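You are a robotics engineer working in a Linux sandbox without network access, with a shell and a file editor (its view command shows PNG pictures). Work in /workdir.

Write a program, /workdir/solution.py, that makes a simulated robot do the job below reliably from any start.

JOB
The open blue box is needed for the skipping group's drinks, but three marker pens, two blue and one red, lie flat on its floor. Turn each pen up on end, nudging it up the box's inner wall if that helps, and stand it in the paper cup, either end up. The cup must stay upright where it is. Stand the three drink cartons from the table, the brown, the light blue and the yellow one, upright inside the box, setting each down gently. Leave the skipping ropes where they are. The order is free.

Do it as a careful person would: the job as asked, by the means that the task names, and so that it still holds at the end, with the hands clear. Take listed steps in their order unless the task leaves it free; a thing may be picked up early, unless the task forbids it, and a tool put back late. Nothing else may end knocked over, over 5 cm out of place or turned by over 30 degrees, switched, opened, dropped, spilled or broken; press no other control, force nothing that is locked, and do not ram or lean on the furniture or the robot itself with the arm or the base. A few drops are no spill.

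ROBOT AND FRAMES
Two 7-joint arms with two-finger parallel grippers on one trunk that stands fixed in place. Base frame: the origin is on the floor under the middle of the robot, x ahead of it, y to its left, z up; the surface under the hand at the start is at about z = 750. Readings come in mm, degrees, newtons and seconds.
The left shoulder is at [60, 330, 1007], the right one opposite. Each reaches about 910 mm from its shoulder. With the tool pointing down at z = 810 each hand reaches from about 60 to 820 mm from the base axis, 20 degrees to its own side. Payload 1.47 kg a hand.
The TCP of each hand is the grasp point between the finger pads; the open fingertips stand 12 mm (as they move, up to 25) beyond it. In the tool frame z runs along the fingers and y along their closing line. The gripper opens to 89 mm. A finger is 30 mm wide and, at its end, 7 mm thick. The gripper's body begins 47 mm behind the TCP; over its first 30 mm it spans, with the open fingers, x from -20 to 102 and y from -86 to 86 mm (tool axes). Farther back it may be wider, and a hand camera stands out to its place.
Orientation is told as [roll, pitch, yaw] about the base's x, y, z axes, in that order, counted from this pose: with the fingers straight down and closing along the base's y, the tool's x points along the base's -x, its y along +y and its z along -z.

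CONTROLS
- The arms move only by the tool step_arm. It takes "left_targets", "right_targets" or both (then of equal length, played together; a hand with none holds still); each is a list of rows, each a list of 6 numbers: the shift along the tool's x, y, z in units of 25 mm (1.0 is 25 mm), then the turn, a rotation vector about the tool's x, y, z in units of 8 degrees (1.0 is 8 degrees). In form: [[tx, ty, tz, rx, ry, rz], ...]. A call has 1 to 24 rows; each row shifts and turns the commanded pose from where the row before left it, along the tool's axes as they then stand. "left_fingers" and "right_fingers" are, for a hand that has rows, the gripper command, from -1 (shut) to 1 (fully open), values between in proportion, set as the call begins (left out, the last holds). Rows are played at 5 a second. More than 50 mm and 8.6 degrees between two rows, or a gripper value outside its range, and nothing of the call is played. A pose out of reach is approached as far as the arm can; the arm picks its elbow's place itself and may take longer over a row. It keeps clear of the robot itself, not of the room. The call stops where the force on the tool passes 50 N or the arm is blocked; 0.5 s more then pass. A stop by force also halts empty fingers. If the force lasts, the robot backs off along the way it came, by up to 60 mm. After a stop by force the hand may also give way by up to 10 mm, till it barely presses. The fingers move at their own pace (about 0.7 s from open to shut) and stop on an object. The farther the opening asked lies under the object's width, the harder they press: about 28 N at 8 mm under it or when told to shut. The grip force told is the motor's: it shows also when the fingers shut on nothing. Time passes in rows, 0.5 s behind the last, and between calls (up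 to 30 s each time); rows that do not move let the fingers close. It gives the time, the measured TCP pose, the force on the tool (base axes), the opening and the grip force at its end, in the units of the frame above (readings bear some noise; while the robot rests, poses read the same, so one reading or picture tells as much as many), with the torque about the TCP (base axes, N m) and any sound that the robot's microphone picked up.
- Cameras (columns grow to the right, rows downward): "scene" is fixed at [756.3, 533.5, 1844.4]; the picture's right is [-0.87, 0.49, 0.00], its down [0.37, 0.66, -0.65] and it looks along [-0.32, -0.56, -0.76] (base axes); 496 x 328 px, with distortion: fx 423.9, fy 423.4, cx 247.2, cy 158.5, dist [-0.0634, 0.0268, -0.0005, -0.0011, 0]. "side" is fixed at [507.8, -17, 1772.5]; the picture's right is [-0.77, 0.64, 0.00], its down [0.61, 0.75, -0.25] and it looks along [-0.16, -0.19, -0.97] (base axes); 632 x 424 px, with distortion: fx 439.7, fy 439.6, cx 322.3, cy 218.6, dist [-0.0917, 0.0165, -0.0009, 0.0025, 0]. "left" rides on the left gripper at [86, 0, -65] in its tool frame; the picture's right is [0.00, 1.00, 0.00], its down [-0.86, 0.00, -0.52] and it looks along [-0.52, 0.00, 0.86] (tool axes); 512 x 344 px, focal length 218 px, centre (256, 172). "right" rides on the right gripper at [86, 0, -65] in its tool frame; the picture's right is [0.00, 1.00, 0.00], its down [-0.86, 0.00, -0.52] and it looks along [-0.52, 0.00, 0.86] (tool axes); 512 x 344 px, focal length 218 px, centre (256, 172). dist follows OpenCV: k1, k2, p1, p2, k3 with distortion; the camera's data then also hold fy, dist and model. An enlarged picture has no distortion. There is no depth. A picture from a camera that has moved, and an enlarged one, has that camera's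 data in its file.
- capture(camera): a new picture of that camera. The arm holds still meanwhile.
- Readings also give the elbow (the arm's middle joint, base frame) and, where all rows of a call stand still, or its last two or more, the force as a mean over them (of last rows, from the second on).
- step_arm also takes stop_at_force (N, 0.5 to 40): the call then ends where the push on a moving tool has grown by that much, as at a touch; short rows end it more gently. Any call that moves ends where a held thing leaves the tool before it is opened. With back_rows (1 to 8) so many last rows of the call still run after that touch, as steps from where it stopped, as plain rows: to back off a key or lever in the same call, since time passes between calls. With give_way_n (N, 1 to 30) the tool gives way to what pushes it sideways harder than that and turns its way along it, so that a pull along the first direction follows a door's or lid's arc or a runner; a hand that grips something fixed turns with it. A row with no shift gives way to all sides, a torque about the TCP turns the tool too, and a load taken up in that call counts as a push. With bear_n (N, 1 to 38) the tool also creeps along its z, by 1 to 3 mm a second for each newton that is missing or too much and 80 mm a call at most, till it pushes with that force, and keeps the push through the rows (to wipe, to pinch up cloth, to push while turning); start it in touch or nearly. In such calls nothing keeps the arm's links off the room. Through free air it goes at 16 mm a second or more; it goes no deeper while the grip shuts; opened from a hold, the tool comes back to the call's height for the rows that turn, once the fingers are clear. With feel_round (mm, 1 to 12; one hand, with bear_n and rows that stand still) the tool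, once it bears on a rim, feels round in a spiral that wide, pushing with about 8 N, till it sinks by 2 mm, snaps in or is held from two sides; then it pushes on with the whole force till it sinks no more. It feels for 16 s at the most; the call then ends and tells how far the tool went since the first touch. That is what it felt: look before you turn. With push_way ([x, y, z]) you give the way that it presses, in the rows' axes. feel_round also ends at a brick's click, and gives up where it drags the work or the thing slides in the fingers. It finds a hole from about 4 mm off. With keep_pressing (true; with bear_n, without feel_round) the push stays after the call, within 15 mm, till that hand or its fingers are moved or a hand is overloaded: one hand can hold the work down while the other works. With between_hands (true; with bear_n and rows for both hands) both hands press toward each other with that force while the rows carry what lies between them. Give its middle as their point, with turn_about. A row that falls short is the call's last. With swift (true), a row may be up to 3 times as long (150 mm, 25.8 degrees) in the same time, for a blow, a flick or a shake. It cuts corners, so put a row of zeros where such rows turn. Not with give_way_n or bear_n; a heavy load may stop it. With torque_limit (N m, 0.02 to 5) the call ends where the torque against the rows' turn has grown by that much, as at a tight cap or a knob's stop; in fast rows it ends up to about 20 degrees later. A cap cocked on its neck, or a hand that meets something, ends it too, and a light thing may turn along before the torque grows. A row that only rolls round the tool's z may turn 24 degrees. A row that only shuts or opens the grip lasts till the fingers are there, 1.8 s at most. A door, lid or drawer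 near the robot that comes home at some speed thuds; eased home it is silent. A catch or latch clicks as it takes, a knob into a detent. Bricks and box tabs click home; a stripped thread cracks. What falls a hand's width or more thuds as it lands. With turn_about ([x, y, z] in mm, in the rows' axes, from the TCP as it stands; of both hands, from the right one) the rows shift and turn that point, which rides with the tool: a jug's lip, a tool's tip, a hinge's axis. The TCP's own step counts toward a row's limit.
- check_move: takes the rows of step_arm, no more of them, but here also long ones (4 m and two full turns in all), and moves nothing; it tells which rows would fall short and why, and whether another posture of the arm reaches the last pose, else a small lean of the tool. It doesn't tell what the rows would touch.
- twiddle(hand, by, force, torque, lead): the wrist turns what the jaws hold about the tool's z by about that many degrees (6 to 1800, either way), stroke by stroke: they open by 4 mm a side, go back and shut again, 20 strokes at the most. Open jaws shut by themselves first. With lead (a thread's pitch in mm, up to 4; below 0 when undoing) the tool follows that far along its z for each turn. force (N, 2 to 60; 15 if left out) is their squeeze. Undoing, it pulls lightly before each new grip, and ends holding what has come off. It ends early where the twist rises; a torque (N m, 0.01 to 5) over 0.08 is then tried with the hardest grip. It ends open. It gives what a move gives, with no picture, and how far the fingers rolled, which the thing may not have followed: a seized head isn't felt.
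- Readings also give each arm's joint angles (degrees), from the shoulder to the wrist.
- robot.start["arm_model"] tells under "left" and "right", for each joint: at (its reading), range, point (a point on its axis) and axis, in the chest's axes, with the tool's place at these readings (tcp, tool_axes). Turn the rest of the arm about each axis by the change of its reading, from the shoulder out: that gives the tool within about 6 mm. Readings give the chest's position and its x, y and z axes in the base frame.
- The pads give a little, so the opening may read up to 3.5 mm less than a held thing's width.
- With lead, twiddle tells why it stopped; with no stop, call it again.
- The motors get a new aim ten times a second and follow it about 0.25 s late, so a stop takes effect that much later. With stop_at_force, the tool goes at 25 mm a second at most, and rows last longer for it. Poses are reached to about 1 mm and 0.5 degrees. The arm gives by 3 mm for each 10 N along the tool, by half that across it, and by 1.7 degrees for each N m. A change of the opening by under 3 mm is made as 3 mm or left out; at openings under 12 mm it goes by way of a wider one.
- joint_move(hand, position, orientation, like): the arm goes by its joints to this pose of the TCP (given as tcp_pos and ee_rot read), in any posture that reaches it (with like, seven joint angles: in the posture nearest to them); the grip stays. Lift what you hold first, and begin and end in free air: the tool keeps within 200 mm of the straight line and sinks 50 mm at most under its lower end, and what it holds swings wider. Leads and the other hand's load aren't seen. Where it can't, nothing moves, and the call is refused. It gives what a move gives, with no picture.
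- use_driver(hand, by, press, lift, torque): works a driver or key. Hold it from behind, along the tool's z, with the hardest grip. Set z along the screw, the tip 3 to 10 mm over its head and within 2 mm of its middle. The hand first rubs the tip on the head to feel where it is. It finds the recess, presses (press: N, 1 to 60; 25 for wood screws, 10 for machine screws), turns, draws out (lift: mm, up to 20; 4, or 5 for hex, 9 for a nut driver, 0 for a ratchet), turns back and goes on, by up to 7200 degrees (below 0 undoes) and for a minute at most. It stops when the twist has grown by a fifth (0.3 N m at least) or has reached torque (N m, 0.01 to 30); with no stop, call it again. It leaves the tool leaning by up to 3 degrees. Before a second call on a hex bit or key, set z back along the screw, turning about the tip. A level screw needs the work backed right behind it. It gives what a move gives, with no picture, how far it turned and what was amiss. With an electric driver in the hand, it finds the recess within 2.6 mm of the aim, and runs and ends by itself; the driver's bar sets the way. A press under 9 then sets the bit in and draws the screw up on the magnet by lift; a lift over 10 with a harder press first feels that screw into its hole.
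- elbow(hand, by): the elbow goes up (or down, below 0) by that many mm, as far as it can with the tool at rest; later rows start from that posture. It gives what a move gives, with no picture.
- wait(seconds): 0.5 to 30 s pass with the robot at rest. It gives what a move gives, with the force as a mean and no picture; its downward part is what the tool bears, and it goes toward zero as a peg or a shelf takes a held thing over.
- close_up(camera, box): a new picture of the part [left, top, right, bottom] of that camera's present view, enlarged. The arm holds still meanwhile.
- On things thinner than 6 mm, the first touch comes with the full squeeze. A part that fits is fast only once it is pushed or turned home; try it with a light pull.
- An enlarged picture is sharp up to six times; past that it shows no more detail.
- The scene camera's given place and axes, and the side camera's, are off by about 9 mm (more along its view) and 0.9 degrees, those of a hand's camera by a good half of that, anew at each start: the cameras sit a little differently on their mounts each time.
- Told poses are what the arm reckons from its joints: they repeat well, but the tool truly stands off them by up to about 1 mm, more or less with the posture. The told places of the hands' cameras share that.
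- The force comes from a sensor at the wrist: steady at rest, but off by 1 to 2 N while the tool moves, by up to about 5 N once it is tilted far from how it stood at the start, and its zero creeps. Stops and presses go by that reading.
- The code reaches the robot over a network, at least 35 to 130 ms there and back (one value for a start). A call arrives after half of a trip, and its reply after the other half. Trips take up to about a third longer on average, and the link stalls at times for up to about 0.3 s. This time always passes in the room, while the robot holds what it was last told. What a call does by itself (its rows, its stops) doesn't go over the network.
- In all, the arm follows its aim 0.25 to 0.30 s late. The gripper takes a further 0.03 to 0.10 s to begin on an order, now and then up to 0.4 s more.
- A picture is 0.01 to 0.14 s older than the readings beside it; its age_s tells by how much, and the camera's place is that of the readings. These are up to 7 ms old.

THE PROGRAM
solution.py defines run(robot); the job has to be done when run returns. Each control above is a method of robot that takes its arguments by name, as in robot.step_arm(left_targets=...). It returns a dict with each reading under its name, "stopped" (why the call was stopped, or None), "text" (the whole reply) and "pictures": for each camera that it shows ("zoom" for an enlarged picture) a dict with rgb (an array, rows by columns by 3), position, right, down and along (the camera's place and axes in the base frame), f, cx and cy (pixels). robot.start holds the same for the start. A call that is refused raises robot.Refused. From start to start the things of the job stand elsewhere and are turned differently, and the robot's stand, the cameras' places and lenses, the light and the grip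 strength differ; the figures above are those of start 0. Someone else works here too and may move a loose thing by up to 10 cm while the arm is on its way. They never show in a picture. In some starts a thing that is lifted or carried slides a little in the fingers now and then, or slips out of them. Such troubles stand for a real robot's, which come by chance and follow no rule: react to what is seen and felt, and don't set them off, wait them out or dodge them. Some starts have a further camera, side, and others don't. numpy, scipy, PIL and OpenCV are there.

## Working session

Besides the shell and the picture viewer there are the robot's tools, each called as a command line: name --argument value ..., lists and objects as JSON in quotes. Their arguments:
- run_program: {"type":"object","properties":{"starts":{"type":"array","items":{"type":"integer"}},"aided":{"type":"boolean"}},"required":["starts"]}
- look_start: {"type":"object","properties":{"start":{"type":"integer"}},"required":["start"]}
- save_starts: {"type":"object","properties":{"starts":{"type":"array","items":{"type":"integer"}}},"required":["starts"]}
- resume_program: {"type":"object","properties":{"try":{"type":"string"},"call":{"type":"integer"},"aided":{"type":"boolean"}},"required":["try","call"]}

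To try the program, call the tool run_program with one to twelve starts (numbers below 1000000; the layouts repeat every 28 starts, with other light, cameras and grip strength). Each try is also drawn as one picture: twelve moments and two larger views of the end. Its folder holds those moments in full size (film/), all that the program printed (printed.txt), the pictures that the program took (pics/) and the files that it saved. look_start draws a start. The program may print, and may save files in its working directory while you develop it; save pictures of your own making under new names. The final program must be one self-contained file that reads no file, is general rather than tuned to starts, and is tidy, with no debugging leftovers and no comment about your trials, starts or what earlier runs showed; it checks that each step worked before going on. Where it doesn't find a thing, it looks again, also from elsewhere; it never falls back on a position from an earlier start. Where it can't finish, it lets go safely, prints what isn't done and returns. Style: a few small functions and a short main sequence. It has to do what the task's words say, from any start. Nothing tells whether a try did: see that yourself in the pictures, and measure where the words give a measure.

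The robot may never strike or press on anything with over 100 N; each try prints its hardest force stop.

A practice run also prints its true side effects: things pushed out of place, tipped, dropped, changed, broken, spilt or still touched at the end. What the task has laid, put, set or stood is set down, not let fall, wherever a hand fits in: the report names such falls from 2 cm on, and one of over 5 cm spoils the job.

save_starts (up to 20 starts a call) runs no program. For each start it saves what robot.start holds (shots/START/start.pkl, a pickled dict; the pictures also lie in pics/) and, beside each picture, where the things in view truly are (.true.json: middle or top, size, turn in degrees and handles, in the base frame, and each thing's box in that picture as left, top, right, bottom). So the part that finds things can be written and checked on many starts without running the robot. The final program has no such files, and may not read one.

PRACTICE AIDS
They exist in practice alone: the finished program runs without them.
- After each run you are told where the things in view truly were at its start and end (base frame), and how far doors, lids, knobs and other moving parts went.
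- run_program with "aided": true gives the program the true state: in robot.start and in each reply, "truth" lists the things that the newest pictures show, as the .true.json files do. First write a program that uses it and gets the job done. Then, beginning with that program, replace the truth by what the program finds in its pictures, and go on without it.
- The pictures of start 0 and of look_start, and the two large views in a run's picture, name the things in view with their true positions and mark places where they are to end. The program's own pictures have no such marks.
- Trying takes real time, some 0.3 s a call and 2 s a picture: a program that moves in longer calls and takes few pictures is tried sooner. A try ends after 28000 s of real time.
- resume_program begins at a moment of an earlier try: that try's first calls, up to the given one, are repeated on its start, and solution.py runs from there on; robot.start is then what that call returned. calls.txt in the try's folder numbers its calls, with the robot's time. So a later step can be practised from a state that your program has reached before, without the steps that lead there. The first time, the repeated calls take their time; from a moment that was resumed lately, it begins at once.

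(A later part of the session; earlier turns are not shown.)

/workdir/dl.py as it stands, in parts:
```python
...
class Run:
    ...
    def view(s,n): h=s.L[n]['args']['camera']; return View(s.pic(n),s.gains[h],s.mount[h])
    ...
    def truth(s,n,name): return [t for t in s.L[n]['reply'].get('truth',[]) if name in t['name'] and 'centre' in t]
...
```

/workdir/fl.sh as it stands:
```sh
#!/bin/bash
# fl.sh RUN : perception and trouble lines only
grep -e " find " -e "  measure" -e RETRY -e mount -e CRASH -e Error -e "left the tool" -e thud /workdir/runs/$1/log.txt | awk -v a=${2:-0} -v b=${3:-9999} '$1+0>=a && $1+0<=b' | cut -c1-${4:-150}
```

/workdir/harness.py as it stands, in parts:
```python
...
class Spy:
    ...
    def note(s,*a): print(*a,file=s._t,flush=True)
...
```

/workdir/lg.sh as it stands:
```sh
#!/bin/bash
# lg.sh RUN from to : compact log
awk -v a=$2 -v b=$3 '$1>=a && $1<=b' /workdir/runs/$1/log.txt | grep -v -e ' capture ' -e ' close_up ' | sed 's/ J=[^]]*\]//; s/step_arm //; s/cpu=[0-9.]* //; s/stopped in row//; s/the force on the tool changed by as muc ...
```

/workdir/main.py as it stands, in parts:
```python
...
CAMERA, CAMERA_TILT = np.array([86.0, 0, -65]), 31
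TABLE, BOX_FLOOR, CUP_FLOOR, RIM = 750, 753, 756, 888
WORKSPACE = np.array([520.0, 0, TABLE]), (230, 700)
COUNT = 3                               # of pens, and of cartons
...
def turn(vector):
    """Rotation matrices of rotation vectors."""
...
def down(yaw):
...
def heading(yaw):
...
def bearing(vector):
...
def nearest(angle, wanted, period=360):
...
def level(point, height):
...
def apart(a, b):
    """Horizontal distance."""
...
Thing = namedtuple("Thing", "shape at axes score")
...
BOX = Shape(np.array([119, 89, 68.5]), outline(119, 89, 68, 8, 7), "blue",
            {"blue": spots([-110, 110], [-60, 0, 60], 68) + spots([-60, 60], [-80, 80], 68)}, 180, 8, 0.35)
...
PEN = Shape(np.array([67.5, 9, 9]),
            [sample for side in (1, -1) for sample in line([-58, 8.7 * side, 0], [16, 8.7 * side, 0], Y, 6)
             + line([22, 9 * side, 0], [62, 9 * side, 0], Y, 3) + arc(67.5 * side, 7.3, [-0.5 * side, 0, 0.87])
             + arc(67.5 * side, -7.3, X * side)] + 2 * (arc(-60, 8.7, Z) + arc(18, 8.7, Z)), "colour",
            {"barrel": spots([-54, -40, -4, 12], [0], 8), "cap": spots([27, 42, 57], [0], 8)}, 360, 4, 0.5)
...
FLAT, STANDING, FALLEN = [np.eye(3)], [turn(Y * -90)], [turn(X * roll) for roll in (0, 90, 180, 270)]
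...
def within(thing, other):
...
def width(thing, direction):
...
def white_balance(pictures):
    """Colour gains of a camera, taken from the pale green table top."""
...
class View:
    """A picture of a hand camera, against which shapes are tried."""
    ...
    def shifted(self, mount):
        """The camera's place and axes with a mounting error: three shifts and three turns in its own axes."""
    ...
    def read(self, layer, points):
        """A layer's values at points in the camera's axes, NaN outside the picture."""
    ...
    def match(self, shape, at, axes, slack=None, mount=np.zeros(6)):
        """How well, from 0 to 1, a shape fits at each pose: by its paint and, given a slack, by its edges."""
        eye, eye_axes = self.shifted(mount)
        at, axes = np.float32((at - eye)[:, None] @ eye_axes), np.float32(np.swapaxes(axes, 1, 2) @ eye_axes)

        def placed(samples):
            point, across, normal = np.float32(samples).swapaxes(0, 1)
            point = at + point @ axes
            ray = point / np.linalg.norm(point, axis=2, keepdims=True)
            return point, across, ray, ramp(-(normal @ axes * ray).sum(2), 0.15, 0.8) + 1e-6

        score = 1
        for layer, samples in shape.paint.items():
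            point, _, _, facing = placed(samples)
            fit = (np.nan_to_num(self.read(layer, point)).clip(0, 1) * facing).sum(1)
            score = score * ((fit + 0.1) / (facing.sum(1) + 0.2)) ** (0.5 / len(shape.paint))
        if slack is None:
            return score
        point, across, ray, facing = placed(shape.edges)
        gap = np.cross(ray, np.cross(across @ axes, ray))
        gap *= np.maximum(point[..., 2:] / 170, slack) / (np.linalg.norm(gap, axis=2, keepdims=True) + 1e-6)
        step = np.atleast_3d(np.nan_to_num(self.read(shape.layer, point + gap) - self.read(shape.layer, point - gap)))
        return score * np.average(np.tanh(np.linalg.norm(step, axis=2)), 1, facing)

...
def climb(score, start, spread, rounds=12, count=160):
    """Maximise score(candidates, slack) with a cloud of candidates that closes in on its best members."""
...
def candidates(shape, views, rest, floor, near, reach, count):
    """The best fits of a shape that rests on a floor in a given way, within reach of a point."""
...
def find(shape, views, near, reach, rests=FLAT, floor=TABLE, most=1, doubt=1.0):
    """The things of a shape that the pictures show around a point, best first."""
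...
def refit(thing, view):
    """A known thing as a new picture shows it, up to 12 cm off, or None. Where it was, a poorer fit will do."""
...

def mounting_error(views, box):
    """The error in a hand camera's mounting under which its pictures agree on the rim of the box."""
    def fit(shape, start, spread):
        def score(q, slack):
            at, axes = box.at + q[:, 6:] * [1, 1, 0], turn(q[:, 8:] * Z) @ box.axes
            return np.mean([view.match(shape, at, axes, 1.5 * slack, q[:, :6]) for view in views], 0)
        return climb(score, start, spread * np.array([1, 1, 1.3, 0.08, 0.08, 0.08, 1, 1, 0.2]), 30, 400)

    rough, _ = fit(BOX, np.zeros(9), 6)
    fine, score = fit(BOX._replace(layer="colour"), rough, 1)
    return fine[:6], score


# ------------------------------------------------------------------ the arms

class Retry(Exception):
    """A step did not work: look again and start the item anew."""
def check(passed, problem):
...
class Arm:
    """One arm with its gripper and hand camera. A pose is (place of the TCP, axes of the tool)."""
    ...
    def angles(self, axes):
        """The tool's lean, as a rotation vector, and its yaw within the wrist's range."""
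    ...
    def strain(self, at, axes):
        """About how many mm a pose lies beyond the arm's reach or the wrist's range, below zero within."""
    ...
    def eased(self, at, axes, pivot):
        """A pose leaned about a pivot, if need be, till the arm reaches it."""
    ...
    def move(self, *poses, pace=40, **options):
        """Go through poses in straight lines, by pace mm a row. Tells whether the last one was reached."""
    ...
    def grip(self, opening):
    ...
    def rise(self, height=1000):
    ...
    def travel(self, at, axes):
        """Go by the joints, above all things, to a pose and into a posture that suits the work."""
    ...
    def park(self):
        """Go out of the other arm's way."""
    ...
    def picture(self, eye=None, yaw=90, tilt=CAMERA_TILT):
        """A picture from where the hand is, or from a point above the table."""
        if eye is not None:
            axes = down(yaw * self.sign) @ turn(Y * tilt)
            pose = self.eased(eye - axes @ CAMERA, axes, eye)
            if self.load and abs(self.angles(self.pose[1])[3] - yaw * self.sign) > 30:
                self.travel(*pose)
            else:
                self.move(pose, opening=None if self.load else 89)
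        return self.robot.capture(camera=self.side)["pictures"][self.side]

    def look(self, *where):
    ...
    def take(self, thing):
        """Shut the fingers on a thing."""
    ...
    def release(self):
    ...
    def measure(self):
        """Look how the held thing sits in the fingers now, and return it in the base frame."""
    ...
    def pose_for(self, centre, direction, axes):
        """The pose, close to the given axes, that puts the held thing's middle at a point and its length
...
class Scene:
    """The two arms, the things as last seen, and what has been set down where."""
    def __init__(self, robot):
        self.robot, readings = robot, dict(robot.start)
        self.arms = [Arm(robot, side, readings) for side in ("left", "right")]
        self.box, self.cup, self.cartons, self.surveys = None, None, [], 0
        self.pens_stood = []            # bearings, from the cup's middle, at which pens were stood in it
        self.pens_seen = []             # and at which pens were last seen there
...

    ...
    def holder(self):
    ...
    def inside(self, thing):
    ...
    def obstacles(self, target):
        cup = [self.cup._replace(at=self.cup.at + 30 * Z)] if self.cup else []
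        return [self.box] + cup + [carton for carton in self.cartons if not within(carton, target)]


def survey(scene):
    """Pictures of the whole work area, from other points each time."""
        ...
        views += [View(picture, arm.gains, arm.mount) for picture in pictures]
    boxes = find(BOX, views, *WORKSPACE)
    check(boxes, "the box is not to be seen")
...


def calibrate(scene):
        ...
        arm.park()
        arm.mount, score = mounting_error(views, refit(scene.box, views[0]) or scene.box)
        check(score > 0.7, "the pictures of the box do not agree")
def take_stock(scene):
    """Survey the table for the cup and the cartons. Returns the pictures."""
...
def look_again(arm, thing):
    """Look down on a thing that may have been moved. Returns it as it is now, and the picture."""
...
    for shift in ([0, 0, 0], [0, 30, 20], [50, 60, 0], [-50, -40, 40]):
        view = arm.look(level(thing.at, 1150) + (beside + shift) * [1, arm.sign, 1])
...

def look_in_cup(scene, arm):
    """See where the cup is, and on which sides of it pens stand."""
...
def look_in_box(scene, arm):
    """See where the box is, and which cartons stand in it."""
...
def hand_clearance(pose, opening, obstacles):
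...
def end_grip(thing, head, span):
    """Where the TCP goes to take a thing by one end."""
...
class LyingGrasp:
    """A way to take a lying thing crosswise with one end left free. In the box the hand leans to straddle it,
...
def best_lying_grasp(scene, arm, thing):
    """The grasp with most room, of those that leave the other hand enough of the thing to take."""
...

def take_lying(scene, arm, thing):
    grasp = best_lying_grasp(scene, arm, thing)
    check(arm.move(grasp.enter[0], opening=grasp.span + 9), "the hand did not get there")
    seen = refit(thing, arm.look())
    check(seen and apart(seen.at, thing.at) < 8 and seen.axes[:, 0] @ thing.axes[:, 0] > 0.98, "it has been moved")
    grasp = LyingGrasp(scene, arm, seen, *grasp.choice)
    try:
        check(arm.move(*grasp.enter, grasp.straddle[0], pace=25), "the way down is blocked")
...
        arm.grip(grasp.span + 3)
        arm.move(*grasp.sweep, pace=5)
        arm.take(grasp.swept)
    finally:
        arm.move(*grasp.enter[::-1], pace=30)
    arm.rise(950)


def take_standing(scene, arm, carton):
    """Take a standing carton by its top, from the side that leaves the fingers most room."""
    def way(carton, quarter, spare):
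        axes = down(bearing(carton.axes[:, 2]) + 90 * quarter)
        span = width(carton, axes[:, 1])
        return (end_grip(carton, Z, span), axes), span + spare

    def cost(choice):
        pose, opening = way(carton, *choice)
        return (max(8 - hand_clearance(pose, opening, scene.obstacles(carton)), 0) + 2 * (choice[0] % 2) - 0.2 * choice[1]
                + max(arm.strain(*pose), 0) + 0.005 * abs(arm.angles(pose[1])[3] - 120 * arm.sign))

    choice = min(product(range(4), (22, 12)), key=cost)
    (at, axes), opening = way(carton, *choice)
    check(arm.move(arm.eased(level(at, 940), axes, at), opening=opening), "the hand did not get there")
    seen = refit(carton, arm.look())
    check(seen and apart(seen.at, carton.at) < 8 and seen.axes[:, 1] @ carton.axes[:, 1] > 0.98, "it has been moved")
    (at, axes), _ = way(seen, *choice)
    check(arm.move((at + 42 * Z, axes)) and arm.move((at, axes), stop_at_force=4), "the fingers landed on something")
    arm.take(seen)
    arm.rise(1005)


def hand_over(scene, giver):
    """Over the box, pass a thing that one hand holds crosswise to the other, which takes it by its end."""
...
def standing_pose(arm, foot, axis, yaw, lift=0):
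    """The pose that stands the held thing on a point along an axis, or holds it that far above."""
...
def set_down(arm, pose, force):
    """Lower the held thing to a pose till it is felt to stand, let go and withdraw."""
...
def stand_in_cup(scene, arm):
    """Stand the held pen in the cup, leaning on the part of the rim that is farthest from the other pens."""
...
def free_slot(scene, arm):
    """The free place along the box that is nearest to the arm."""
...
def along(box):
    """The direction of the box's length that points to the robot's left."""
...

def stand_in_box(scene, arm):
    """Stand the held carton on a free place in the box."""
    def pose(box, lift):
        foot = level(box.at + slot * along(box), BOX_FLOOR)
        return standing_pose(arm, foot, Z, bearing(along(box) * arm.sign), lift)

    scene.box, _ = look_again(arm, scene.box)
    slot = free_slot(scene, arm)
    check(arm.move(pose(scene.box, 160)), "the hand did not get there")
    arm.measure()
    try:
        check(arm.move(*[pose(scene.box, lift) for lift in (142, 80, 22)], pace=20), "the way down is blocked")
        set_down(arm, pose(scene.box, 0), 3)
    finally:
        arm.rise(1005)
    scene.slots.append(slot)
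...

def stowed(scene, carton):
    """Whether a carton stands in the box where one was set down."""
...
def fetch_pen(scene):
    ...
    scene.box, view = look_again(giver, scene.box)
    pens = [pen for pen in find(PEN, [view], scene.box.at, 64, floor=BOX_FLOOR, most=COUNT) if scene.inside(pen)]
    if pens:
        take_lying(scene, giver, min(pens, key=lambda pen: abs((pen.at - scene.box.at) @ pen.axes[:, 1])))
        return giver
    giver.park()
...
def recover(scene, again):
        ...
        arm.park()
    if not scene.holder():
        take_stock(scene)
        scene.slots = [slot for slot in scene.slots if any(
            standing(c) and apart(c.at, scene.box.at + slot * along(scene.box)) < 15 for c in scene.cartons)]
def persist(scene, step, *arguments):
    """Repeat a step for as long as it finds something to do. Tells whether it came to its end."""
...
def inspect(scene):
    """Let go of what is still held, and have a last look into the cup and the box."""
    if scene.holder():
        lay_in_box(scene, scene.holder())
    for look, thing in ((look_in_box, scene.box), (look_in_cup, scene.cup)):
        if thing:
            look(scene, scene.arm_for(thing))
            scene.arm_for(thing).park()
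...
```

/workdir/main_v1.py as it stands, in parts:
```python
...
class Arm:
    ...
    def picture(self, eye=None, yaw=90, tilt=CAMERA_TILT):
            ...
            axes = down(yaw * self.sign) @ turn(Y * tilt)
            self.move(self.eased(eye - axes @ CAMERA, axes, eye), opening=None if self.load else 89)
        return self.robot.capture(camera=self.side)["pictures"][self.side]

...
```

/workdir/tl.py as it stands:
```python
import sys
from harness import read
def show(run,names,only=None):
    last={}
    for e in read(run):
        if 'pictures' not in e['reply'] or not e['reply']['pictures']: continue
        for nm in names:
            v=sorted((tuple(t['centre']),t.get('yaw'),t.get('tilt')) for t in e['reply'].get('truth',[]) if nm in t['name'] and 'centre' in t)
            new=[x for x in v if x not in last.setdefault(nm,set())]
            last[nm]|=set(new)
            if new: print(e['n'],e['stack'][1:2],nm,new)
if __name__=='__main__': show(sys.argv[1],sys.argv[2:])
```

```bash
cd /workdir; cp main.py main_v2.py; python summ.py 014; grep -e mount -e "find storage" runs/014_start112/log.txt | head -24
```

```text
== 014_start104
== 014_start106
   137   measure left 0.71:1.6,-1.0,1.3 shift [5.2, -1.0, 0.4] at [24.9, -1.0, 18.1] dir [1.0, -0.0, -0.0]
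== 014_start107
   101   RETRY the fingers missed it move_next>fetch_pen>take_lying>take
   166   RETRY the fingers missed it move_next>fetch_pen>take_lying>take
   277   measure left 0.60:0.0,5.2,-0.9 shift [-2.5, 0.0, 1.7] at [-2.8, 0.0, 45.3] dir [-0.06, -0.02, -1.0]
== 014_start108
   137   measure left 0.69:0.0,-1.7,1.2 shift [5.7, 1.1, 2.3] at [25.1, 1.1, 19.7] dir [1.0, -0.01, 0.06]
   169   measure left 0.52:-1.9,0.5,-1.1 shift [-4.0, 2.0, 6.7] at [-3.8, 2.0, 49.9] dir [0.07, -0.0, -1.0]
   211   measure right 0.68:0.7,0.4,1.2 shift [-0.8, 0.1, 5.6] at [-0.0, 0.1, 50.9] dir [0.02, 0.01, -1.0]
== 014_start109
   137   measure left 0.67:0.8,0.7,3.5 shift [7.3, 0.6, -2.0] at [26.3, 0.6, 14.9] dir [1.0, -0.01, -0.01]
   139   measure left 0.66:1.0,0.5,5.1 shift [1.0, -0.1, -1.1] at [27.3, 0.4, 13.9] dir [1.0, -0.01, -0.02]
== 014_start110
== 014_start111
   85   measure right 0.77:1.6,-2.2,-3.1 shift [-1.1, 1.3, 6.0] at [-1.4, 1.3, 76.3] dir [0.0, 0.0, -1.0]
   117   measure right 0.68:0.4,-1.3,-1.3 shift [1.1, 0.1, 5.4] at [3.3, 0.1, 76.2] dir [0.02, -0.0, -1.0]
   130   RETRY the fingers landed on something move_next>fetch_pen>take_lying>check
   235 step_arm rise>move>call p=[438.5, 559.0, 967.9] ['left the tool']
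   235   RETRY it slipped out move_next>fetch_carton>take_standing>rise>move><genexpr>>step>call
   270   measure left 0.61:-1.8,-0.0,-1.1 shift [-3.5, 1.1, 6.9] at [-3.6, 1.1, 50.9] dir [-0.0, 0.01, -1.0]
== 014_start112
   31   RETRY the pictures of the box do not agree prepare>calibrate>check
   84   RETRY the pictures of the box do not agree prepare>calibrate>check
   137   RETRY the pictures of the box do not agree prepare>calibrate>check
   190   RETRY the pictures of the box do not agree prepare>calibrate>check
   243   RETRY the pictures of the box do not agree prepare>calibrate>check
   350   measure right 0.75:2.3,-1.8,-3.2 shift [-0.9, 2.8, 6.4] at [2.2, 2.8, 76.3] dir [0.0, 0.01, -1.0]
   425   RETRY it has been moved move_next>fetch_carton>take_standing>check
20   find storage survey 8 0.87:-1.4,0.0,-0.5
31   find storage refit 1 0.38@[487, -158, 818]!
31   mount [-2.7, -0.39, -35.97, 0.54, 0.55, 0.31] 0.43
53   find storage survey 8 0.79:-0.9,0.0,-0.5
73   find storage survey 8 0.91:-1.7,-0.0,-0.5
84   find storage refit 1 0.38@[487, -157, 818]!
84   mount [-2.68, 3.45, -42.04, 1.26, 0.55, -1.17] 0.45
106   find storage survey 8 0.91:-1.2,-0.6,-0.5
126   find storage survey 8 0.76:-0.6,-0.0,-0.5
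137   find storage refit 1 0.37@[488, -157, 818]!
137   mount [-4.93, -6.67, -50.92, -0.4, 0.61, -0.44] 0.48
159   find storage survey 8 0.90:-1.4,-0.6,-0.5
179   find storage survey 8 0.91:-1.4,-0.6,-0.5
190   find storage refit 1 0.38@[488, -157, 818]!
190   mount [-10.71, -3.74, -52.73, 0.18, 1.71, 0.0] 0.47
212   find storage survey 8 0.74:-0.6,-0.6,-0.5
232   find storage survey 8 0.90:-1.7,-0.6,-0.5
243   find storage refit 1 0.38@[487, -158, 818]!
243   mount [-3.8, -0.43, -35.68, 0.62, 0.81, -0.48] 0.43
265   find storage survey 8 0.90:-1.7,-0.7,-0.5
285   find storage survey 8 0.75:-1.3,0.3,-0.5
296   find storage refit 1 0.35:-4.4,-5.4,-0.5
296   mount [-1.26, -3.67, -20.56, -0.09, 0.52, -0.81] 0.86
307   find storage refit 1 0.91:-0.4,0.1,-0.5
```

```bash
cd /workdir; bash lg.sh 014_start107 94 102 170; python tl.py 014_start107 marker storage | cut -c1-170 | head -24;  bash lg.sh 014_start111 126 131 170; bash fl.sh 014_start111 150 160;  bash fl.sh 014_start112 420 426; bash fl.sh 014_start112 447 453
```

```text
94   find storage refit 1 0.88:-1.0,0.7,-0.5
94   find marker fetch_pen 1 0.77:1.2,-0.4,0.0 0.72:1.5,-0.3,0.0
95 take_lying>move>call t=146.3 l p=[448.5, 17.8, 929.3] r=[0.1, -0.1, 94.5] F=[0.5, 0.7, -0.1] w=26.9 g=0.0
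96   find marker refit 1 0.75:2.2,1.6,0.0 0.74:1.5,1.8,0.0
97 take_lying>move>call t=149.3 l p=[434.5, 18.7, 807.7] r=[21.1, 0.4, 94.2] F=[0.7, 0.7, -1.0] w=26.9 g=0.1
98 take_lying>move>call t=151.0 l p=[424.8, 19.1, 784.7] r=[21.3, 0.0, 94.2] F=[0.1, 0.3, -0.6] w=26.9 g=0.2
99 take_lying>grip>call t=152.8 l p=[425.1, 17.8, 784.5] r=[21.3, 0.0, 94.2] F=[0.7, 0.7, -0.8] w=20.3 g=0.2
100 take_lying>move>call t=155.8 l p=[450.0, 21.1, 779.2] r=[0.3, -0.2, 94.3] F=[-0.2, 0.0, -0.2] w=20.3 g=0.0
101 take>grip>call t=156.8 l p=[449.6, 20.9, 778.9] r=[-0.2, -0.5, 94.3] F=[-0.3, 0.3, -0.4] w=0.0 g=23.0
101   RETRY the fingers missed it run>persist>move_next>fetch_pen>take_lying>take
102 take_lying>move>call t=158.7 l p=[449.6, 20.6, 929.5] r=[0.0, 0.2, 94.3] F=[-0.1, 0.3, -0.3] w=0.0 g=22.8
0 [] marker [((417.0, -4.0, 762.0), -86.0, 0), ((452.0, -1.0, 762.0), -86.0, 0), ((487.0, 2.0, 762.0), -86.0, 0)]
0 [] storage [((452.0, -1.0, 819.0), -86.0, 0)]
73 ['persist'] marker [((451.0, -3.0, 980.0), -89.0, 40)]
83 ['persist'] marker [((426.0, -390.0, 993.0), -89.0, 58)]
85 ['persist'] marker [((506.0, -358.0, 986.0), -92.0, 83)]
91 ['persist'] marker [((505.0, -355.0, 823.0), -96.0, 78)]
109 ['persist'] marker [((483.0, 20.0, 762.0), -87.0, 18), ((506.0, 3.0, 763.0), -86.0, 108)]
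138 ['persist'] marker [((451.0, -2.0, 982.0), -90.0, 65), ((501.0, 1.0, 763.0), -86.0, 72)]
138 ['persist'] storage [((451.0, -2.0, 819.0), -85.0, 0)]
140 ['persist'] marker [((451.0, -2.0, 981.0), -90.0, 65)]
148 ['persist'] marker [((427.0, -393.0, 990.0), -89.0, 73)]
150 ['persist'] marker [((530.0, -318.0, 985.0), 35.0, 87)]
156 ['persist'] marker [((505.0, -355.0, 823.0), -93.0, 78), ((526.0, -319.0, 823.0), 26.0, 86)]
174 ['persist'] marker [((488.0, -2.0, 761.0), -87.0, 54)]
178 ['persist'] storage [((458.0, -4.0, 819.0), -86.0, 0)]
203 ['persist'] marker [((456.0, -6.0, 982.0), -90.0, 65)]
213 ['persist'] marker [((426.0, -398.0, 990.0), -90.0, 73)]
215 ['persist'] marker [((485.0, -315.0, 985.0), 148.0, 97)]
221 ['persist'] marker [((489.0, -313.0, 823.0), 127.0, 100), ((505.0, -355.0, 823.0), -95.0, 78), ((528.0, -323.0, 823.0), 5.0, 82)]
126   find storage refit 1 0.85:-1.4,-1.5,-0.5
126   find marker fetch_pen 1 0.78:0.7,-0.3,0.0
127 take_lying>move>call t=186.3 l p=[468.5, 52.6, 929.1] r=[-0.3, 0.1, 90.9] F=[-0.1, 0.2, -0.2] w=26.7 g=0.0
128   find marker refit 1 0.72:1.2,-1.6,0.0
129 take_lying>move>call t=189.3 l p=[485.4, 51.0, 809.0] r=[-24.0, 0.0, 90.9] F=[-0.5, -0.4, 0.3] w=26.7 g=0.2
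130 take_lying>move>call t=190.8 l p=[489.5, 51.0, 799.0] r=[-23.9, 0.0, 90.9] F=[-1.1, -0.8, 0.6] w=26.7 g=0.1 STOP: 1 (left hand): touch
130   RETRY the fingers landed on something run>persist>move_next>fetch_pen>take_lying>check
131 take_lying>move>call t=193.0 l p=[467.2, 50.8, 929.6] r=[-0.1, 0.0, 90.8] F=[0.3, 0.1, -0.5] w=26.7 g=0.1
154   find storage survey 8 0.89:1.3,-0.5,-0.5
154   find paper cup take_stock 8 0.63:2.3,0.1,0.0
154   find carton take_stock 8 0.75:-1.5,-2.3,0.5 0.73:-1.0,-1.2,0.5 0.72:-0.2,0.1,0.5
156   find storage refit 1 0.84:-0.6,-0.8,-0.5
156   find marker fetch_pen 1 0.76:-1.6,0.2,1.0
158   find marker refit 1 0.76:-2.2,-0.4,1.0
420   find paper cup refit 1 0.64:-0.9,-1.3,0.0
420   find cap look_in_cup 1 0.88@[386, -393, 885] 0.85@[417, -335, 885] 0.61@[371, -340, 885]
423   find carton refit 1 0.77:-1.2,-1.3,0.5 0.69:-2.2,-0.2,0.5
425   find carton refit 1 0.70:-3.2,-0.8,0.5 0.32@[425, 155, 802]! 0.31@[420, -29, 802]!
425   RETRY it has been moved run>persist>move_next>fetch_carton>take_standing>check
448   find storage survey 8 0.83:-1.0,-0.1,-0.5
448   find paper cup take_stock 8 0.58:-3.4,-1.0,0.0
448   find carton take_stock 8 0.86:-0.5,0.2,0.5 0.79:-1.5,-1.5,0.5 0.71:-1.6,-0.9,0.5
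450   find carton refit 1 0.79:-1.7,-1.8,0.5 0.70:-2.1,-0.2,0.5 0.30@[421, -19, 802]!
452   find carton refit 1 0.69:-2.4,-0.5,0.5 0.38:-0.2,0.7,0.5 0.32@[418, -29, 802]!
```

```bash
cd /workdir; python tl.py 014_start111 marker storage | cut -c1-170 | grep -A3 -e "^12[0-9]" -e "^1[3-5][0-9]" | head; sed -n 95,100p runs/014_start107/calls.txt | cut -c1-120
cat > solution.py <<'E'
def run(robot):
    r=robot.capture(camera='left')
    print([(t['centre'],t['yaw']) for t in r['truth'] if 'marker' in t['name'] or 'storage' in t['name'] and 'centre' in t])
E
```

```text
123 ['persist'] marker [((494.0, -180.0, 823.0), -91.0, 79), ((515.0, -143.0, 823.0), 29.0, 98)]
138 ['persist'] marker [((494.0, 34.0, 761.0), -105.0, 145)]
142 ['persist'] storage [((478.0, 31.0, 819.0), -91.0, 0)]
167 ['persist'] marker [((477.0, 29.0, 980.0), 90.0, 135)]
169 ['persist'] marker [((477.0, 29.0, 981.0), 91.0, 135)]
177 ['persist'] marker [((416.0, -218.0, 986.0), 91.0, 119)]
95 146.3 s step_arm
96 146.4 s capture
97 149.3 s step_arm
98 151.0 s step_arm
99 152.8 s step_arm
100 155.8 s step_arm
```

resume_program --try "014_start107" --call 97 --aided true

```text
start 107: the program ran to its end; ended at 149 s after 1 calls; force stops 0; side effects: none; picture: runs/015_start107/film.png
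truly, at the start (base frame, mm): marker pen middle [452.0, -1.0, 762.0], turned -86.0 degrees; paper cup middle [505.0, -331.0, 806.0], turned 148.0 degrees; marker pen middle [417.0, -4.0, 762.0], turned -86.0 degrees; marker pen middle [487.0, 2.0, 762.0], turned -86.0 degrees; cocoa milk carton middle [398.0, 463.0, 802.0], turned 112.0 degrees; blue storage box top [452.0, -1.0, 753.0], turned -86.0 degrees; plain milk carton middle [479.0, 469.0, 802.0], turned 46.0 degrees; banana milk carton middle [372.0, -362.0, 802.0], turned -75.0 degrees; left box clip middle [443.0, 118.0, 857.0], turned to 186.0 degrees (shut 0.0, open 186.0); right box clip middle [461.0, -120.0, 857.0], turned to 186.0 degrees (shut 0.0, open 186.0); blue storage box middle [452.0, -1.0, 819.0], turned -86.0 degrees; pink cord of the blue skipping rope middle [701.0, 153.0, 753.0]
truly, at the end (base frame, mm): marker pen middle [505.0, -355.0, 823.0], turned -96.0 degrees; paper cup middle [505.0, -331.0, 806.0], turned 148.0 degrees; marker pen middle [453.0, 17.0, 761.0], turned -78.0 degrees; marker pen middle [487.0, 2.0, 762.0], turned -86.0 degrees; cocoa milk carton middle [398.0, 463.0, 802.0], turned 112.0 degrees; blue storage box top [452.0, -1.0, 753.0], turned -86.0 degrees; plain milk carton middle [479.0, 469.0, 802.0], turned 46.0 degrees; banana milk carton middle [372.0, -362.0, 802.0], turned -75.0 degrees; blue storage box middle [452.0, -1.0, 819.0], turned -86.0 degrees; left box clip middle [443.0, 118.0, 857.0], turned to 186.0 degrees (shut 0.0, open 186.0); right box clip middle [461.0, -120.0, 857.0], turned to 186.0 degrees (shut 0.0, open 186.0); pink cord of the blue skipping rope middle [701.0, 153.0, 753.0]; pink cord of the orange skipping rope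 middle [759.0, -77.0, 753.0]; pink-corded blue plain handle swivel middle [776.0, 37.0, 763.0], turned to 0.0 degrees (shut 0.0, open 360.0); pink-corded blue counter handle swivel middle [799.0, 69.0, 763.0], turned to 0.0 degrees (shut 0.0, open 360.0); pink-corded blue plain handle middle [855.0, 22.0, 765.0], turned 169.0 degrees
truly, parts that move: left box clip turns from 0 (shut) to 186 (open) degrees: 186 at the start, 186 to 186 on the way, 186 at the end; right box clip turns from 0 (shut) to 186 (open) degrees: 186 at the start, 186 to 186 on the way, 186 at the end; pink-corded blue plain handle swivel turns from 0 (shut) to 360 (open) degrees: 0 at the start, 0 to 0 on the way, 0 at the end; pink-corded blue counter handle swivel turns from 0 (shut) to 360 (open) degrees: 0 at the start, 0 to 0 on the way, 0 at the end; green counter handle swivel turns from 0 (shut) to 360 (open) degrees: 0 at the start, 0 to 0 on the way, 0 at the end; green plain handle swivel turns from 0 (shut) to 360 (open) degrees: 0 at the start, 0 to 0 on the way, 0 at the end
[([505.0, -355.0, 823.0], -96.0), ([453.0, 17.0, 761.0], -78.0), ([487.0, 2.0, 762.0], -86.0), ([452.0, -1.0, 819.0], -86.0)]
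```

```bash
cd /workdir; printf "import sys; sys.path.insert(0,'/workdir')\nfrom dev import run\n" > solution.py
python tl.py 014_start112 cocoa plain | cut -c1-120 | head -6; cat ds.py | head -40
python - <<'E'
s=open('main.py').read()
def rep(a,b,n=1):
    global s
    assert s.count(a)>=1,a
    s=s.replace(a,b)
def cut(a,b,new):
    global s
    i=s.index(a); j=s.index(b,i) if b else len(s); s=s[:i]+new+s[j:]
rep('''        eye, eye_axes = self.shifted(mount)
''','''        eye, eye_axes = self.shifted(mount)
        if shape is PEN:                # being round, it shows every camera its broad side
            across = np.cross(eye - at, axes[..., 0])
            across /= np.linalg.norm(across, axis=1, keepdims=True)
            axes = np.stack([axes[..., 0], across, np.cross(axes[..., 0], across)], -1)
''')
rep('''def look_in_cup(''','''def still_there(arm, thing):
    """A thing as seen from just above it, provided that nobody has moved it meanwhile."""
    seen = refit(thing, arm.look())
    check(seen and apart(seen.at, thing.at) < 8, "it has been moved")
    alike = (seen.axes * thing.axes).sum(0)
    check(min(alike[0], abs(alike[1])) > 0.98, "it has been turned")
    return seen


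def look_in_cup(''')
cut('def take_lying(','def hand_over(','''def take_lying(scene, arm, thing):
    grasp = best_lying_grasp(scene, arm, thing)
    check(arm.move(grasp.enter[0], opening=grasp.span + 9), "the hand did not get there")
    try:
        check(arm.move(grasp.enter[1], grasp.straddle[0], stop_at_force=12), "the way down is blocked")
        grasp = LyingGrasp(scene, arm, still_there(arm, thing), *grasp.choice)
        arm.move(grasp.straddle[0])
        check(arm.move(grasp.straddle[1], stop_at_force=8), "the fingers landed on something")
        arm.grip(grasp.span + 3)
        arm.move(*grasp.sweep, pace=5)
        arm.take(grasp.swept)
    finally:
        arm.move(*grasp.enter[::-1], pace=30)
    arm.rise(950)


def take_standing(scene, arm, carton):
    """Take a standing carton by its top, from the side that leaves the fingers most room."""
    def way(carton, yaw, spare):
        axes = down(nearest(bearing(carton.axes[:, 2]), yaw, 90))
        span = width(carton, axes[:, 1])
        return (end_grip(carton, Z, span), axes), span + spare

    def cost(choice):
        pose, opening = way(carton, *choice)
        return (max(8 - hand_clearance(pose, opening, scene.obstacles(carton)), 0) + max(arm.strain(*pose), 0)
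                - 0.15 * opening + 0.005 * abs(arm.angles(pose[1])[3] - 120 * arm.sign))

    choice = min(product(bearing(carton.axes[:, 2]) + np.arange(0, 360, 90), (22, 12)), key=cost)
    (at, axes), opening = way(carton, *choice)
    check(arm.move(arm.eased(level(at, 940), axes, at), opening=opening), "the hand did not get there")
    check(arm.move((at + 42 * Z, axes), stop_at_force=5), "the way down is blocked")
    carton = still_there(arm, carton)
    (at, axes), _ = way(carton, *choice)
    check(arm.move((at + 42 * Z, axes)) and arm.move((at, axes), stop_at_force=4), "the fingers landed on something")
    arm.take(carton)
    arm.rise(1005)


''')
rep('mounting_error(views, refit(scene.box, views[0]) or scene.box)','mounting_error(views, scene.box)')
open('main.py','w').write(s)
E
```

```text
0 [] cocoa [((430.0, 62.0, 802.0), -97.0, 0)]
0 [] plain [((396.0, 184.0, 802.0), -137.0, 0)]
43 ['persist'] plain [((776.0, 137.0, 763.0), None, None)]
459 ['persist'] cocoa [((373.0, -60.0, 1013.0), -180.0, 31)]
461 ['persist'] cocoa [((453.0, -79.0, 965.0), -178.0, 1)]
468 ['persist'] cocoa [((454.0, -79.0, 805.0), -178.0, 0)]
from harness import read
import numpy as np,functools
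@functools.lru_cache(None)
def survey(s):
    L=read(f'009_start{s}'); T={}
    for e in L:
        for t in e['reply'].get('truth',[]):
            if 'centre' in t and any(k in t['name'] for k in('pen','cup','carton','storage')): T[t['name'],tuple(t['centre'])]=t
    P=[list(e['reply']['pictures'].values())[0] for e in L if e['name']=='capture']
    return dict(left=P[:3],right=P[3:6],lcal=P[6:11],rcal=P[11:16],truth=list(T.values()))
```

```bash
cd /workdir; cat > t10.py <<'E'
from main import *
import main as M
from ds import survey as sv
import time
def me2(views,box,rough=(6,6,8,.5,.5,.5,6,6,1.2),n=400):
    def fit(shape,start,spread,n):
        def score(q,slack):
            at,axes=box.at+q[:,6:]*[1,1,0],turn(q[:,8:]*Z)@box.axes
            return np.mean([v.match(shape,at,axes,1.5*slack,q[:,:6]) for v in views],0)
        return climb(score,start,np.array(spread),30,n)
    r,_=fit(BOX,np.zeros(9),rough,n)
    f,s=fit(BOX._replace(layer='colour'),r,[1,1,1.3,.08,.08,.08,1,1,.2],400); return f[:6],s
rng=np.random.default_rng(1); res={}
for s in range(100,112):
    D=sv(s); b=[t for t in D['truth'] if 'storage' in t['name']][0]
    for h,c in(('left','lcal'),('right','rcal')):
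        g=white_balance(D[h]); box=Thing(BOX,level(b['centre'],818.5),turn(Z*b['yaw']),1)
        m0,s0=mounting_error([View(p,g,np.zeros(6)) for p in D[c]],box)
        want=np.array([rng.choice([-10,10]),rng.choice([-10,10]),rng.choice([-28,28])]); d=m0[:3]-want
        V=[View(p,g,np.r_[d,0,0,0]) for p in D[c]]
        bx=box._replace(at=box.at+25*heading(rng.uniform(0,360)),axes=turn(Z*rng.choice([-4,4]))@box.axes)
        for k,(r,n) in {'now':((6,6,8,.5,.5,.5,6,6,1.2),400),'wide':((8,8,16,.5,.5,.5,14,14,2),400),'wide2':((10,10,16,.5,.5,.5,16,16,2),800)}.items():
            m,sc=me2(V,bx,r,n); res.setdefault(k,[]).append((np.abs(m[:3]-want).max(),sc-s0))
for k,v in res.items(): v=np.array(v); print(k,(v[:,0]>2).sum(),np.round(np.sort(v[:,0])[-6:],1),np.round(np.sort(v[:,1])[:6],2))
E
time python t10.py
```

```text
now 2 [0.1 0.1 1.1 1.2 2.1 3.2] [-0.01 -0.   -0.   -0.   -0.   -0.  ]
wide 1 [0.1 0.1 0.4 1.2 1.8 2.1] [-0. -0. -0. -0. -0. -0.]
wide2 2 [0.1 0.1 0.4 1.2 3.2 3.2] [-0. -0. -0. -0. -0. -0.]
real	1m14.117s
user	1m13.386s
sys	0m0.496s
```

```bash
cd /workdir; python - <<'E'
s=open('main.py').read()
a=s.index('def mounting_error('); b=s.index('# ------------------------------------------------------------------ the arms')
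s=s[:a]+'''def mounting_error(views, box):
    """The error in a hand camera's mounting under which its pictures agree on the rim of the box."""
    def fit(shape, start, spread):
        def score(q, slack):
            at, axes = box.at + q[:, 6:] * [1, 1, 0], turn(q[:, 8:] * Z) @ box.axes
            return np.mean([view.match(shape, at, axes, 1.5 * slack, q[:, :6]) for view in views], 0)
        return climb(score, start, spread, 30, 400)

    rough, _ = fit(BOX, np.zeros(9), [8, 8, 16, 0.5, 0.5, 0.5, 14, 14, 2])
    fine, score = fit(BOX._replace(layer="colour"), rough, [1, 1, 1.3, 0.08, 0.08, 0.08, 1, 1, 0.2])
    return fine[:6], score


'''+s[b:]
s=s.replace("boxes = find(BOX, views, *WORKSPACE)","boxes = find(BOX, views, *WORKSPACE, doubt=0.6)")
open('main.py','w').write(s)
E
cat > t11.py <<'E'
from dl import *
for s in (104,106,107,108,109,110,111,112):
    R=Run(f'014_start{s}')
    for n,e in R.L.items():
        if e['name']=='capture' and 'measure' in e['stack'] and 'stand_in_box' in e['stack']:
            b=[t for k in range(n,0,-1) for t in R.truth(k,'storage')][0]; box=Thing(BOX,level(b['centre'],818.5),turn(Z*b['yaw']),1); v=R.view(n)
            C=sorted(candidates(BOX,[v],box.axes,750,box.at,120,3),key=lambda t:-t.score)
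            loc=next(candidates(BOX._replace(period=0),[v],box.axes,750,box.at,0,1))
            print(s,n,'local %.2f'%loc.score,np.round((loc.at-box.at)@box.axes)[:2],'best',[(round(float(t.score),2),np.round((t.at-box.at)@box.axes)[:2].tolist()) for t in C[:2]])
E
python t11.py
```

```text
104 168 local 0.30 [-0. -0.] best [(0.35, [-56.0, -0.0]), (0.3, [-0.0, -0.0])]
104 189 local 0.52 [-0. -1.] best [(0.58, [-37.0, -1.0]), (0.57, [-38.0, -1.0])]
104 210 local 0.29 [ 0. -0.] best [(0.29, [0.0, -0.0]), (0.28, [58.0, -1.0])]
106 169 local 0.34 [-0. -0.] best [(0.47, [-77.0, 1.0]), (0.47, [-77.0, 1.0])]
106 190 local 0.28 [-1. -0.] best [(0.28, [85.0, -1.0]), (0.28, [85.0, -1.0])]
106 211 local 0.39 [-0.  0.] best [(0.39, [-1.0, 0.0]), (0.37, [-2.0, 0.0])]
107 235 local 0.28 [-3. -0.] best [(0.33, [55.0, -1.0]), (0.28, [-3.0, -0.0])]
107 256 local 0.26 [1. 0.] best [(0.27, [-87.0, -2.0]), (0.26, [1.0, 0.0])]
107 277 local 0.48 [-8. -0.] best [(0.49, [-32.0, -1.0]), (0.49, [-32.0, -1.0])]
108 169 local 0.30 [-1. -1.] best [(0.3, [-1.0, -1.0]), (0.28, [-94.0, -2.0])]
108 190 local 0.46 [-15.  -1.] best [(0.46, [-15.0, -1.0]), (0.42, [-54.0, -1.0])]
108 211 local 0.27 [ 1. -1.] best [(0.34, [29.0, 29.0]), (0.27, [1.0, -1.0])]
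109 169 local 0.28 [1. 1.] best [(0.31, [65.0, -0.0]), (0.29, [91.0, -1.0])]
109 189 local 0.24 [-2.  1.] best [(0.25, [-87.0, 0.0]), (0.25, [-87.0, 0.0])]
109 210 local 0.54 [-17.   0.] best [(0.54, [-17.0, 0.0]), (0.54, [-17.0, 0.0])]
110 168 local 0.24 [-1. -1.] best [(0.28, [-65.0, -2.0]), (0.26, [-93.0, -3.0])]
110 189 local 0.27 [2. 1.] best [(0.29, [55.0, 1.0]), (0.27, [2.0, 1.0])]
110 210 local 0.44 [-4. -2.] best [(0.49, [-74.0, -3.0]), (0.49, [-74.0, -3.0])]
111 199 local 0.30 [ 1. -1.] best [(0.33, [-56.0, -1.0]), (0.3, [1.0, -1.0])]
111 219 local 0.28 [-2.  1.] best [(0.31, [54.0, 1.0]), (0.29, [80.0, 1.0])]
111 270 local 0.44 [2. 0.] best [(0.44, [2.0, 0.0]), (0.37, [-34.0, -1.0])]
112 461 local 0.37 [ 2. -1.] best [(0.37, [2.0, -1.0]), (0.37, [2.0, -1.0])]
112 481 local 0.27 [-0. -0.] best [(0.27, [36.0, 30.0]), (0.26, [84.0, -1.0])]
112 502 local 0.68 [ 2. -1.] best [(0.68, [2.0, -1.0]), (0.55, [-16.0, -1.0])]
```

```bash
cd /workdir; python - <<'E'
s=open('main.py').read()
def rep(a,b,n=1):
    global s
    assert s.count(a)>=1,a
    s=s.replace(a,b)
def cut(a,b,new):
    global s
    i=s.index(a); j=s.index(b,i) if b else len(s); s=s[:i]+new+s[j:]
cut('def stand_in_box(','def stowed(','''def stand_in_box(scene, arm):
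    """Stand the held carton on a free place in the box."""
    slot = free_slot(scene, arm)
    foot, yaw = level(scene.box.at + slot * along(scene.box), BOX_FLOOR), bearing(along(scene.box) * arm.sign)
    arm.travel(*standing_pose(arm, foot, Z, yaw, 190))
    arm.measure()
    check(arm.move(standing_pose(arm, foot, Z, yaw, 145)), "the hand did not get there")
    set_down(arm, standing_pose(arm, foot, Z, yaw), 3)
    scene.slots.append(slot)
    look_in_box(scene, arm)
    check(sum(stowed(scene, carton) for carton in scene.cartons) == len(scene.slots), "a carton does not stand right")
    arm.park()


''')
rep('''            pose = self.eased(eye - axes @ CAMERA, axes, eye)
            if self.load and abs(self.angles(self.pose[1])[3] - yaw * self.sign) > 30:
                self.travel(*pose)
            else:
                self.move(pose, opening=None if self.load else 89)
''','''            self.move(self.eased(eye - axes @ CAMERA, axes, eye), opening=None if self.load else 89)
''')
rep('''    beside = np.array([-80, 60, 0] if arm.load else [0, 0, 0])
''','''    beside = np.array([np.copysign(80, 470 - thing.at[0]), 60, 0]) * bool(arm.load)
''')
rep('''    if not scene.holder():
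        take_stock(scene)
''','''    if scene.holder():
        scene.box, _ = look_again(scene.holder(), scene.box)
    else:
        take_stock(scene)
''')
rep('''        check(arm.move(grasp.straddle[1], stop_at_force=8), "the fingers landed on something")
        arm.grip(grasp.span + 3)
        arm.move(*grasp.sweep, pace=5)
''','''        if not arm.move(grasp.straddle[1], stop_at_force=8):
            at, axes = arm.pose
            arm.move((at + grasp.swept.at - grasp.thing.at, axes), stop_at_force=15)
            raise Retry("the fingers landed on something")
        arm.grip(grasp.span + 3)
        arm.move(*grasp.sweep, pace=5)
''') if 0 else None
rep('''        self.box, self.cup, self.cartons, self.surveys = None, None, [], 0
''','''        self.box, self.cup, self.cartons, self.pens, self.surveys = None, None, [], [], 0
''')
rep('''[carton for carton in self.cartons if not within(carton, target)]''','''[thing for thing in self.cartons + self.pens if not within(thing, target)]''')
rep('''    pens = [pen for pen in find(PEN, [view], scene.box.at, 64, floor=BOX_FLOOR, most=COUNT) if scene.inside(pen)]
    if pens:
        take_lying(scene, giver, min(pens, key=lambda pen: abs((pen.at - scene.box.at) @ pen.axes[:, 1])))
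''','''    scene.pens = [pen for pen in find(PEN, [view], scene.box.at, 64, FLAT, BOX_FLOOR, COUNT) if scene.inside(pen)]
    if scene.pens:
        take_lying(scene, giver, min(scene.pens, key=lambda pen: best_lying_grasp(scene, giver, pen).cost))
''')
open('main.py','w').write(s)
E
cat > t12.py <<'E'
from main import *
class S: pass
sc=Scene.__new__(Scene); sc.box=Thing(BOX,np.array([470,0,818.5]),turn(Z*-90),1); sc.cup=None; sc.cartons=[]
arm=Arm(None,'left',{'chest position':[0,0,1007]})
def pen(u,v,yaw): return Thing(PEN,np.array([470+v,u,762.]),turn(Z*(-90+yaw)),1)
for pens in ([pen(0,-35,0),pen(0,0,0),pen(0,35,0)],[pen(0,-35,0),pen(0,35,0)],[pen(0,45,0)],[pen(0,55,0)],[pen(24,55,0)],[pen(-24,55,0)],[pen(20,0,8),pen(0,35,0)],[pen(0,0,40)],[pen(25,0,60)],[pen(-25,0,60)],[pen(0,17,0),pen(0,35,0)],[pen(0,25,25)]):
    sc.pens=pens; print([(round(g.cost,1),g.choice) for g in [best_lying_grasp(sc,arm,p) for p in pens]])
E
time python t12.py
```

```text
[(np.float64(8.6), (1, 20, 0)), (np.float64(5.0), (1, 20, 0)), (np.float64(8.6), (1, 20, 0))]
[(np.float64(3.8), (1, 20, 0)), (np.float64(3.8), (1, 20, 0))]
[(np.float64(3.0), (1, 20, 0))]
[(np.float64(10.1), (1, 20, 0))]
[(np.float64(10.1), (1, 20, 0))]
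[(np.float64(10.6), (1, 30, 0))]
[(np.float64(4.3), (1, 10, 8)), (np.float64(9.1), (1, 30, 0))]
[(0.0, (1, 20, 0))]
[(np.float64(8.4), (1, 20, 0))]
[(np.float64(10.5), (1, 10, 8))]
[(np.float64(14.2), (1, 20, 0)), (np.float64(14.5), (1, 20, 0))]
[(0.0, (1, 20, 0))]
real	0m2.126s
user	0m2.216s
sys	0m0.067s
```

```bash
cd /workdir; cat > stress.py <<'E'
"""dev only: drop things on purpose and see whether the normal steps get them back"""
import numpy as np, main as M
from main import *
def rel(scene,t):
    d=t.at-scene.box.at; a=along(scene.box); c=np.cross(a,Z)
    return f"u={d@a:.0f} v={d@c:.0f} z={t.at[2]:.0f} yaw={nearest(bearing(t.axes[:,0])-bearing(-a),0):.0f} sc={t.score:.2f}"
def spy_grasps(robot):
    t0=M.take_lying
    def tl(scene,arm,thing):
        g=best_lying_grasp(scene,arm,thing); robot.note(robot._n,'  TRY',arm.side,rel(scene,thing),'span %.0f cost %.1f'%(g.span,g.cost),g.choice)
        t0(scene,arm,thing); robot.note(robot._n,'  GOT')
    M.take_lying=tl
def get(scene,fetch,tries=5):
    for k in range(tries):
        try: return fetch(scene)
        except Retry:
            for a in scene.arms:
                if a.opening<10: a.release()
                a.rise()
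def pens_in_box(robot,plan=(4,4,9),seed=None):
    spy_grasps(robot); scene=Scene(robot); persist(scene,prepare); rng=np.random.default_rng(seed or int(scene.box.at[0]))
    for n in plan:
        for i in range(n+1):
            arm=get(scene,fetch_pen)
            if not arm: robot.note(robot._n,'  STUCK'); return
            if i==n: stand_in_cup(scene,hand_over(scene,arm)); break
            a=along(scene.box); c=np.cross(a,Z); yaw=bearing(a)+rng.uniform(-30,30)
            at=level(scene.box.at+a*rng.uniform(-25,25)+c*rng.uniform(-50,50),905)
            arm.move(arm.pose_for(at,heading(yaw),down(yaw))); arm.release(); robot.wait(seconds=1.5)
E
cat > solution.py <<'E'
import sys; sys.path.insert(0,'/workdir')
import dev,stress
def run(robot): dev.run(robot,stress.pens_in_box)
E
cat > st.sh <<'E'
#!/bin/bash
grep -e TRY -e GOT -e STUCK -e CRASH -e Error -e DROP /workdir/runs/$1/log.txt | sed 's/ run>.*//; s/ fetch_.*//; s/ *RETRY/ ->/' | awk '/ TRY|DROP/{printf "\n%s",$0;next}{$1="";printf "%s",$0}END{print ""}' | sed 's/  */ /g'
E
```

```text
(no output)
```

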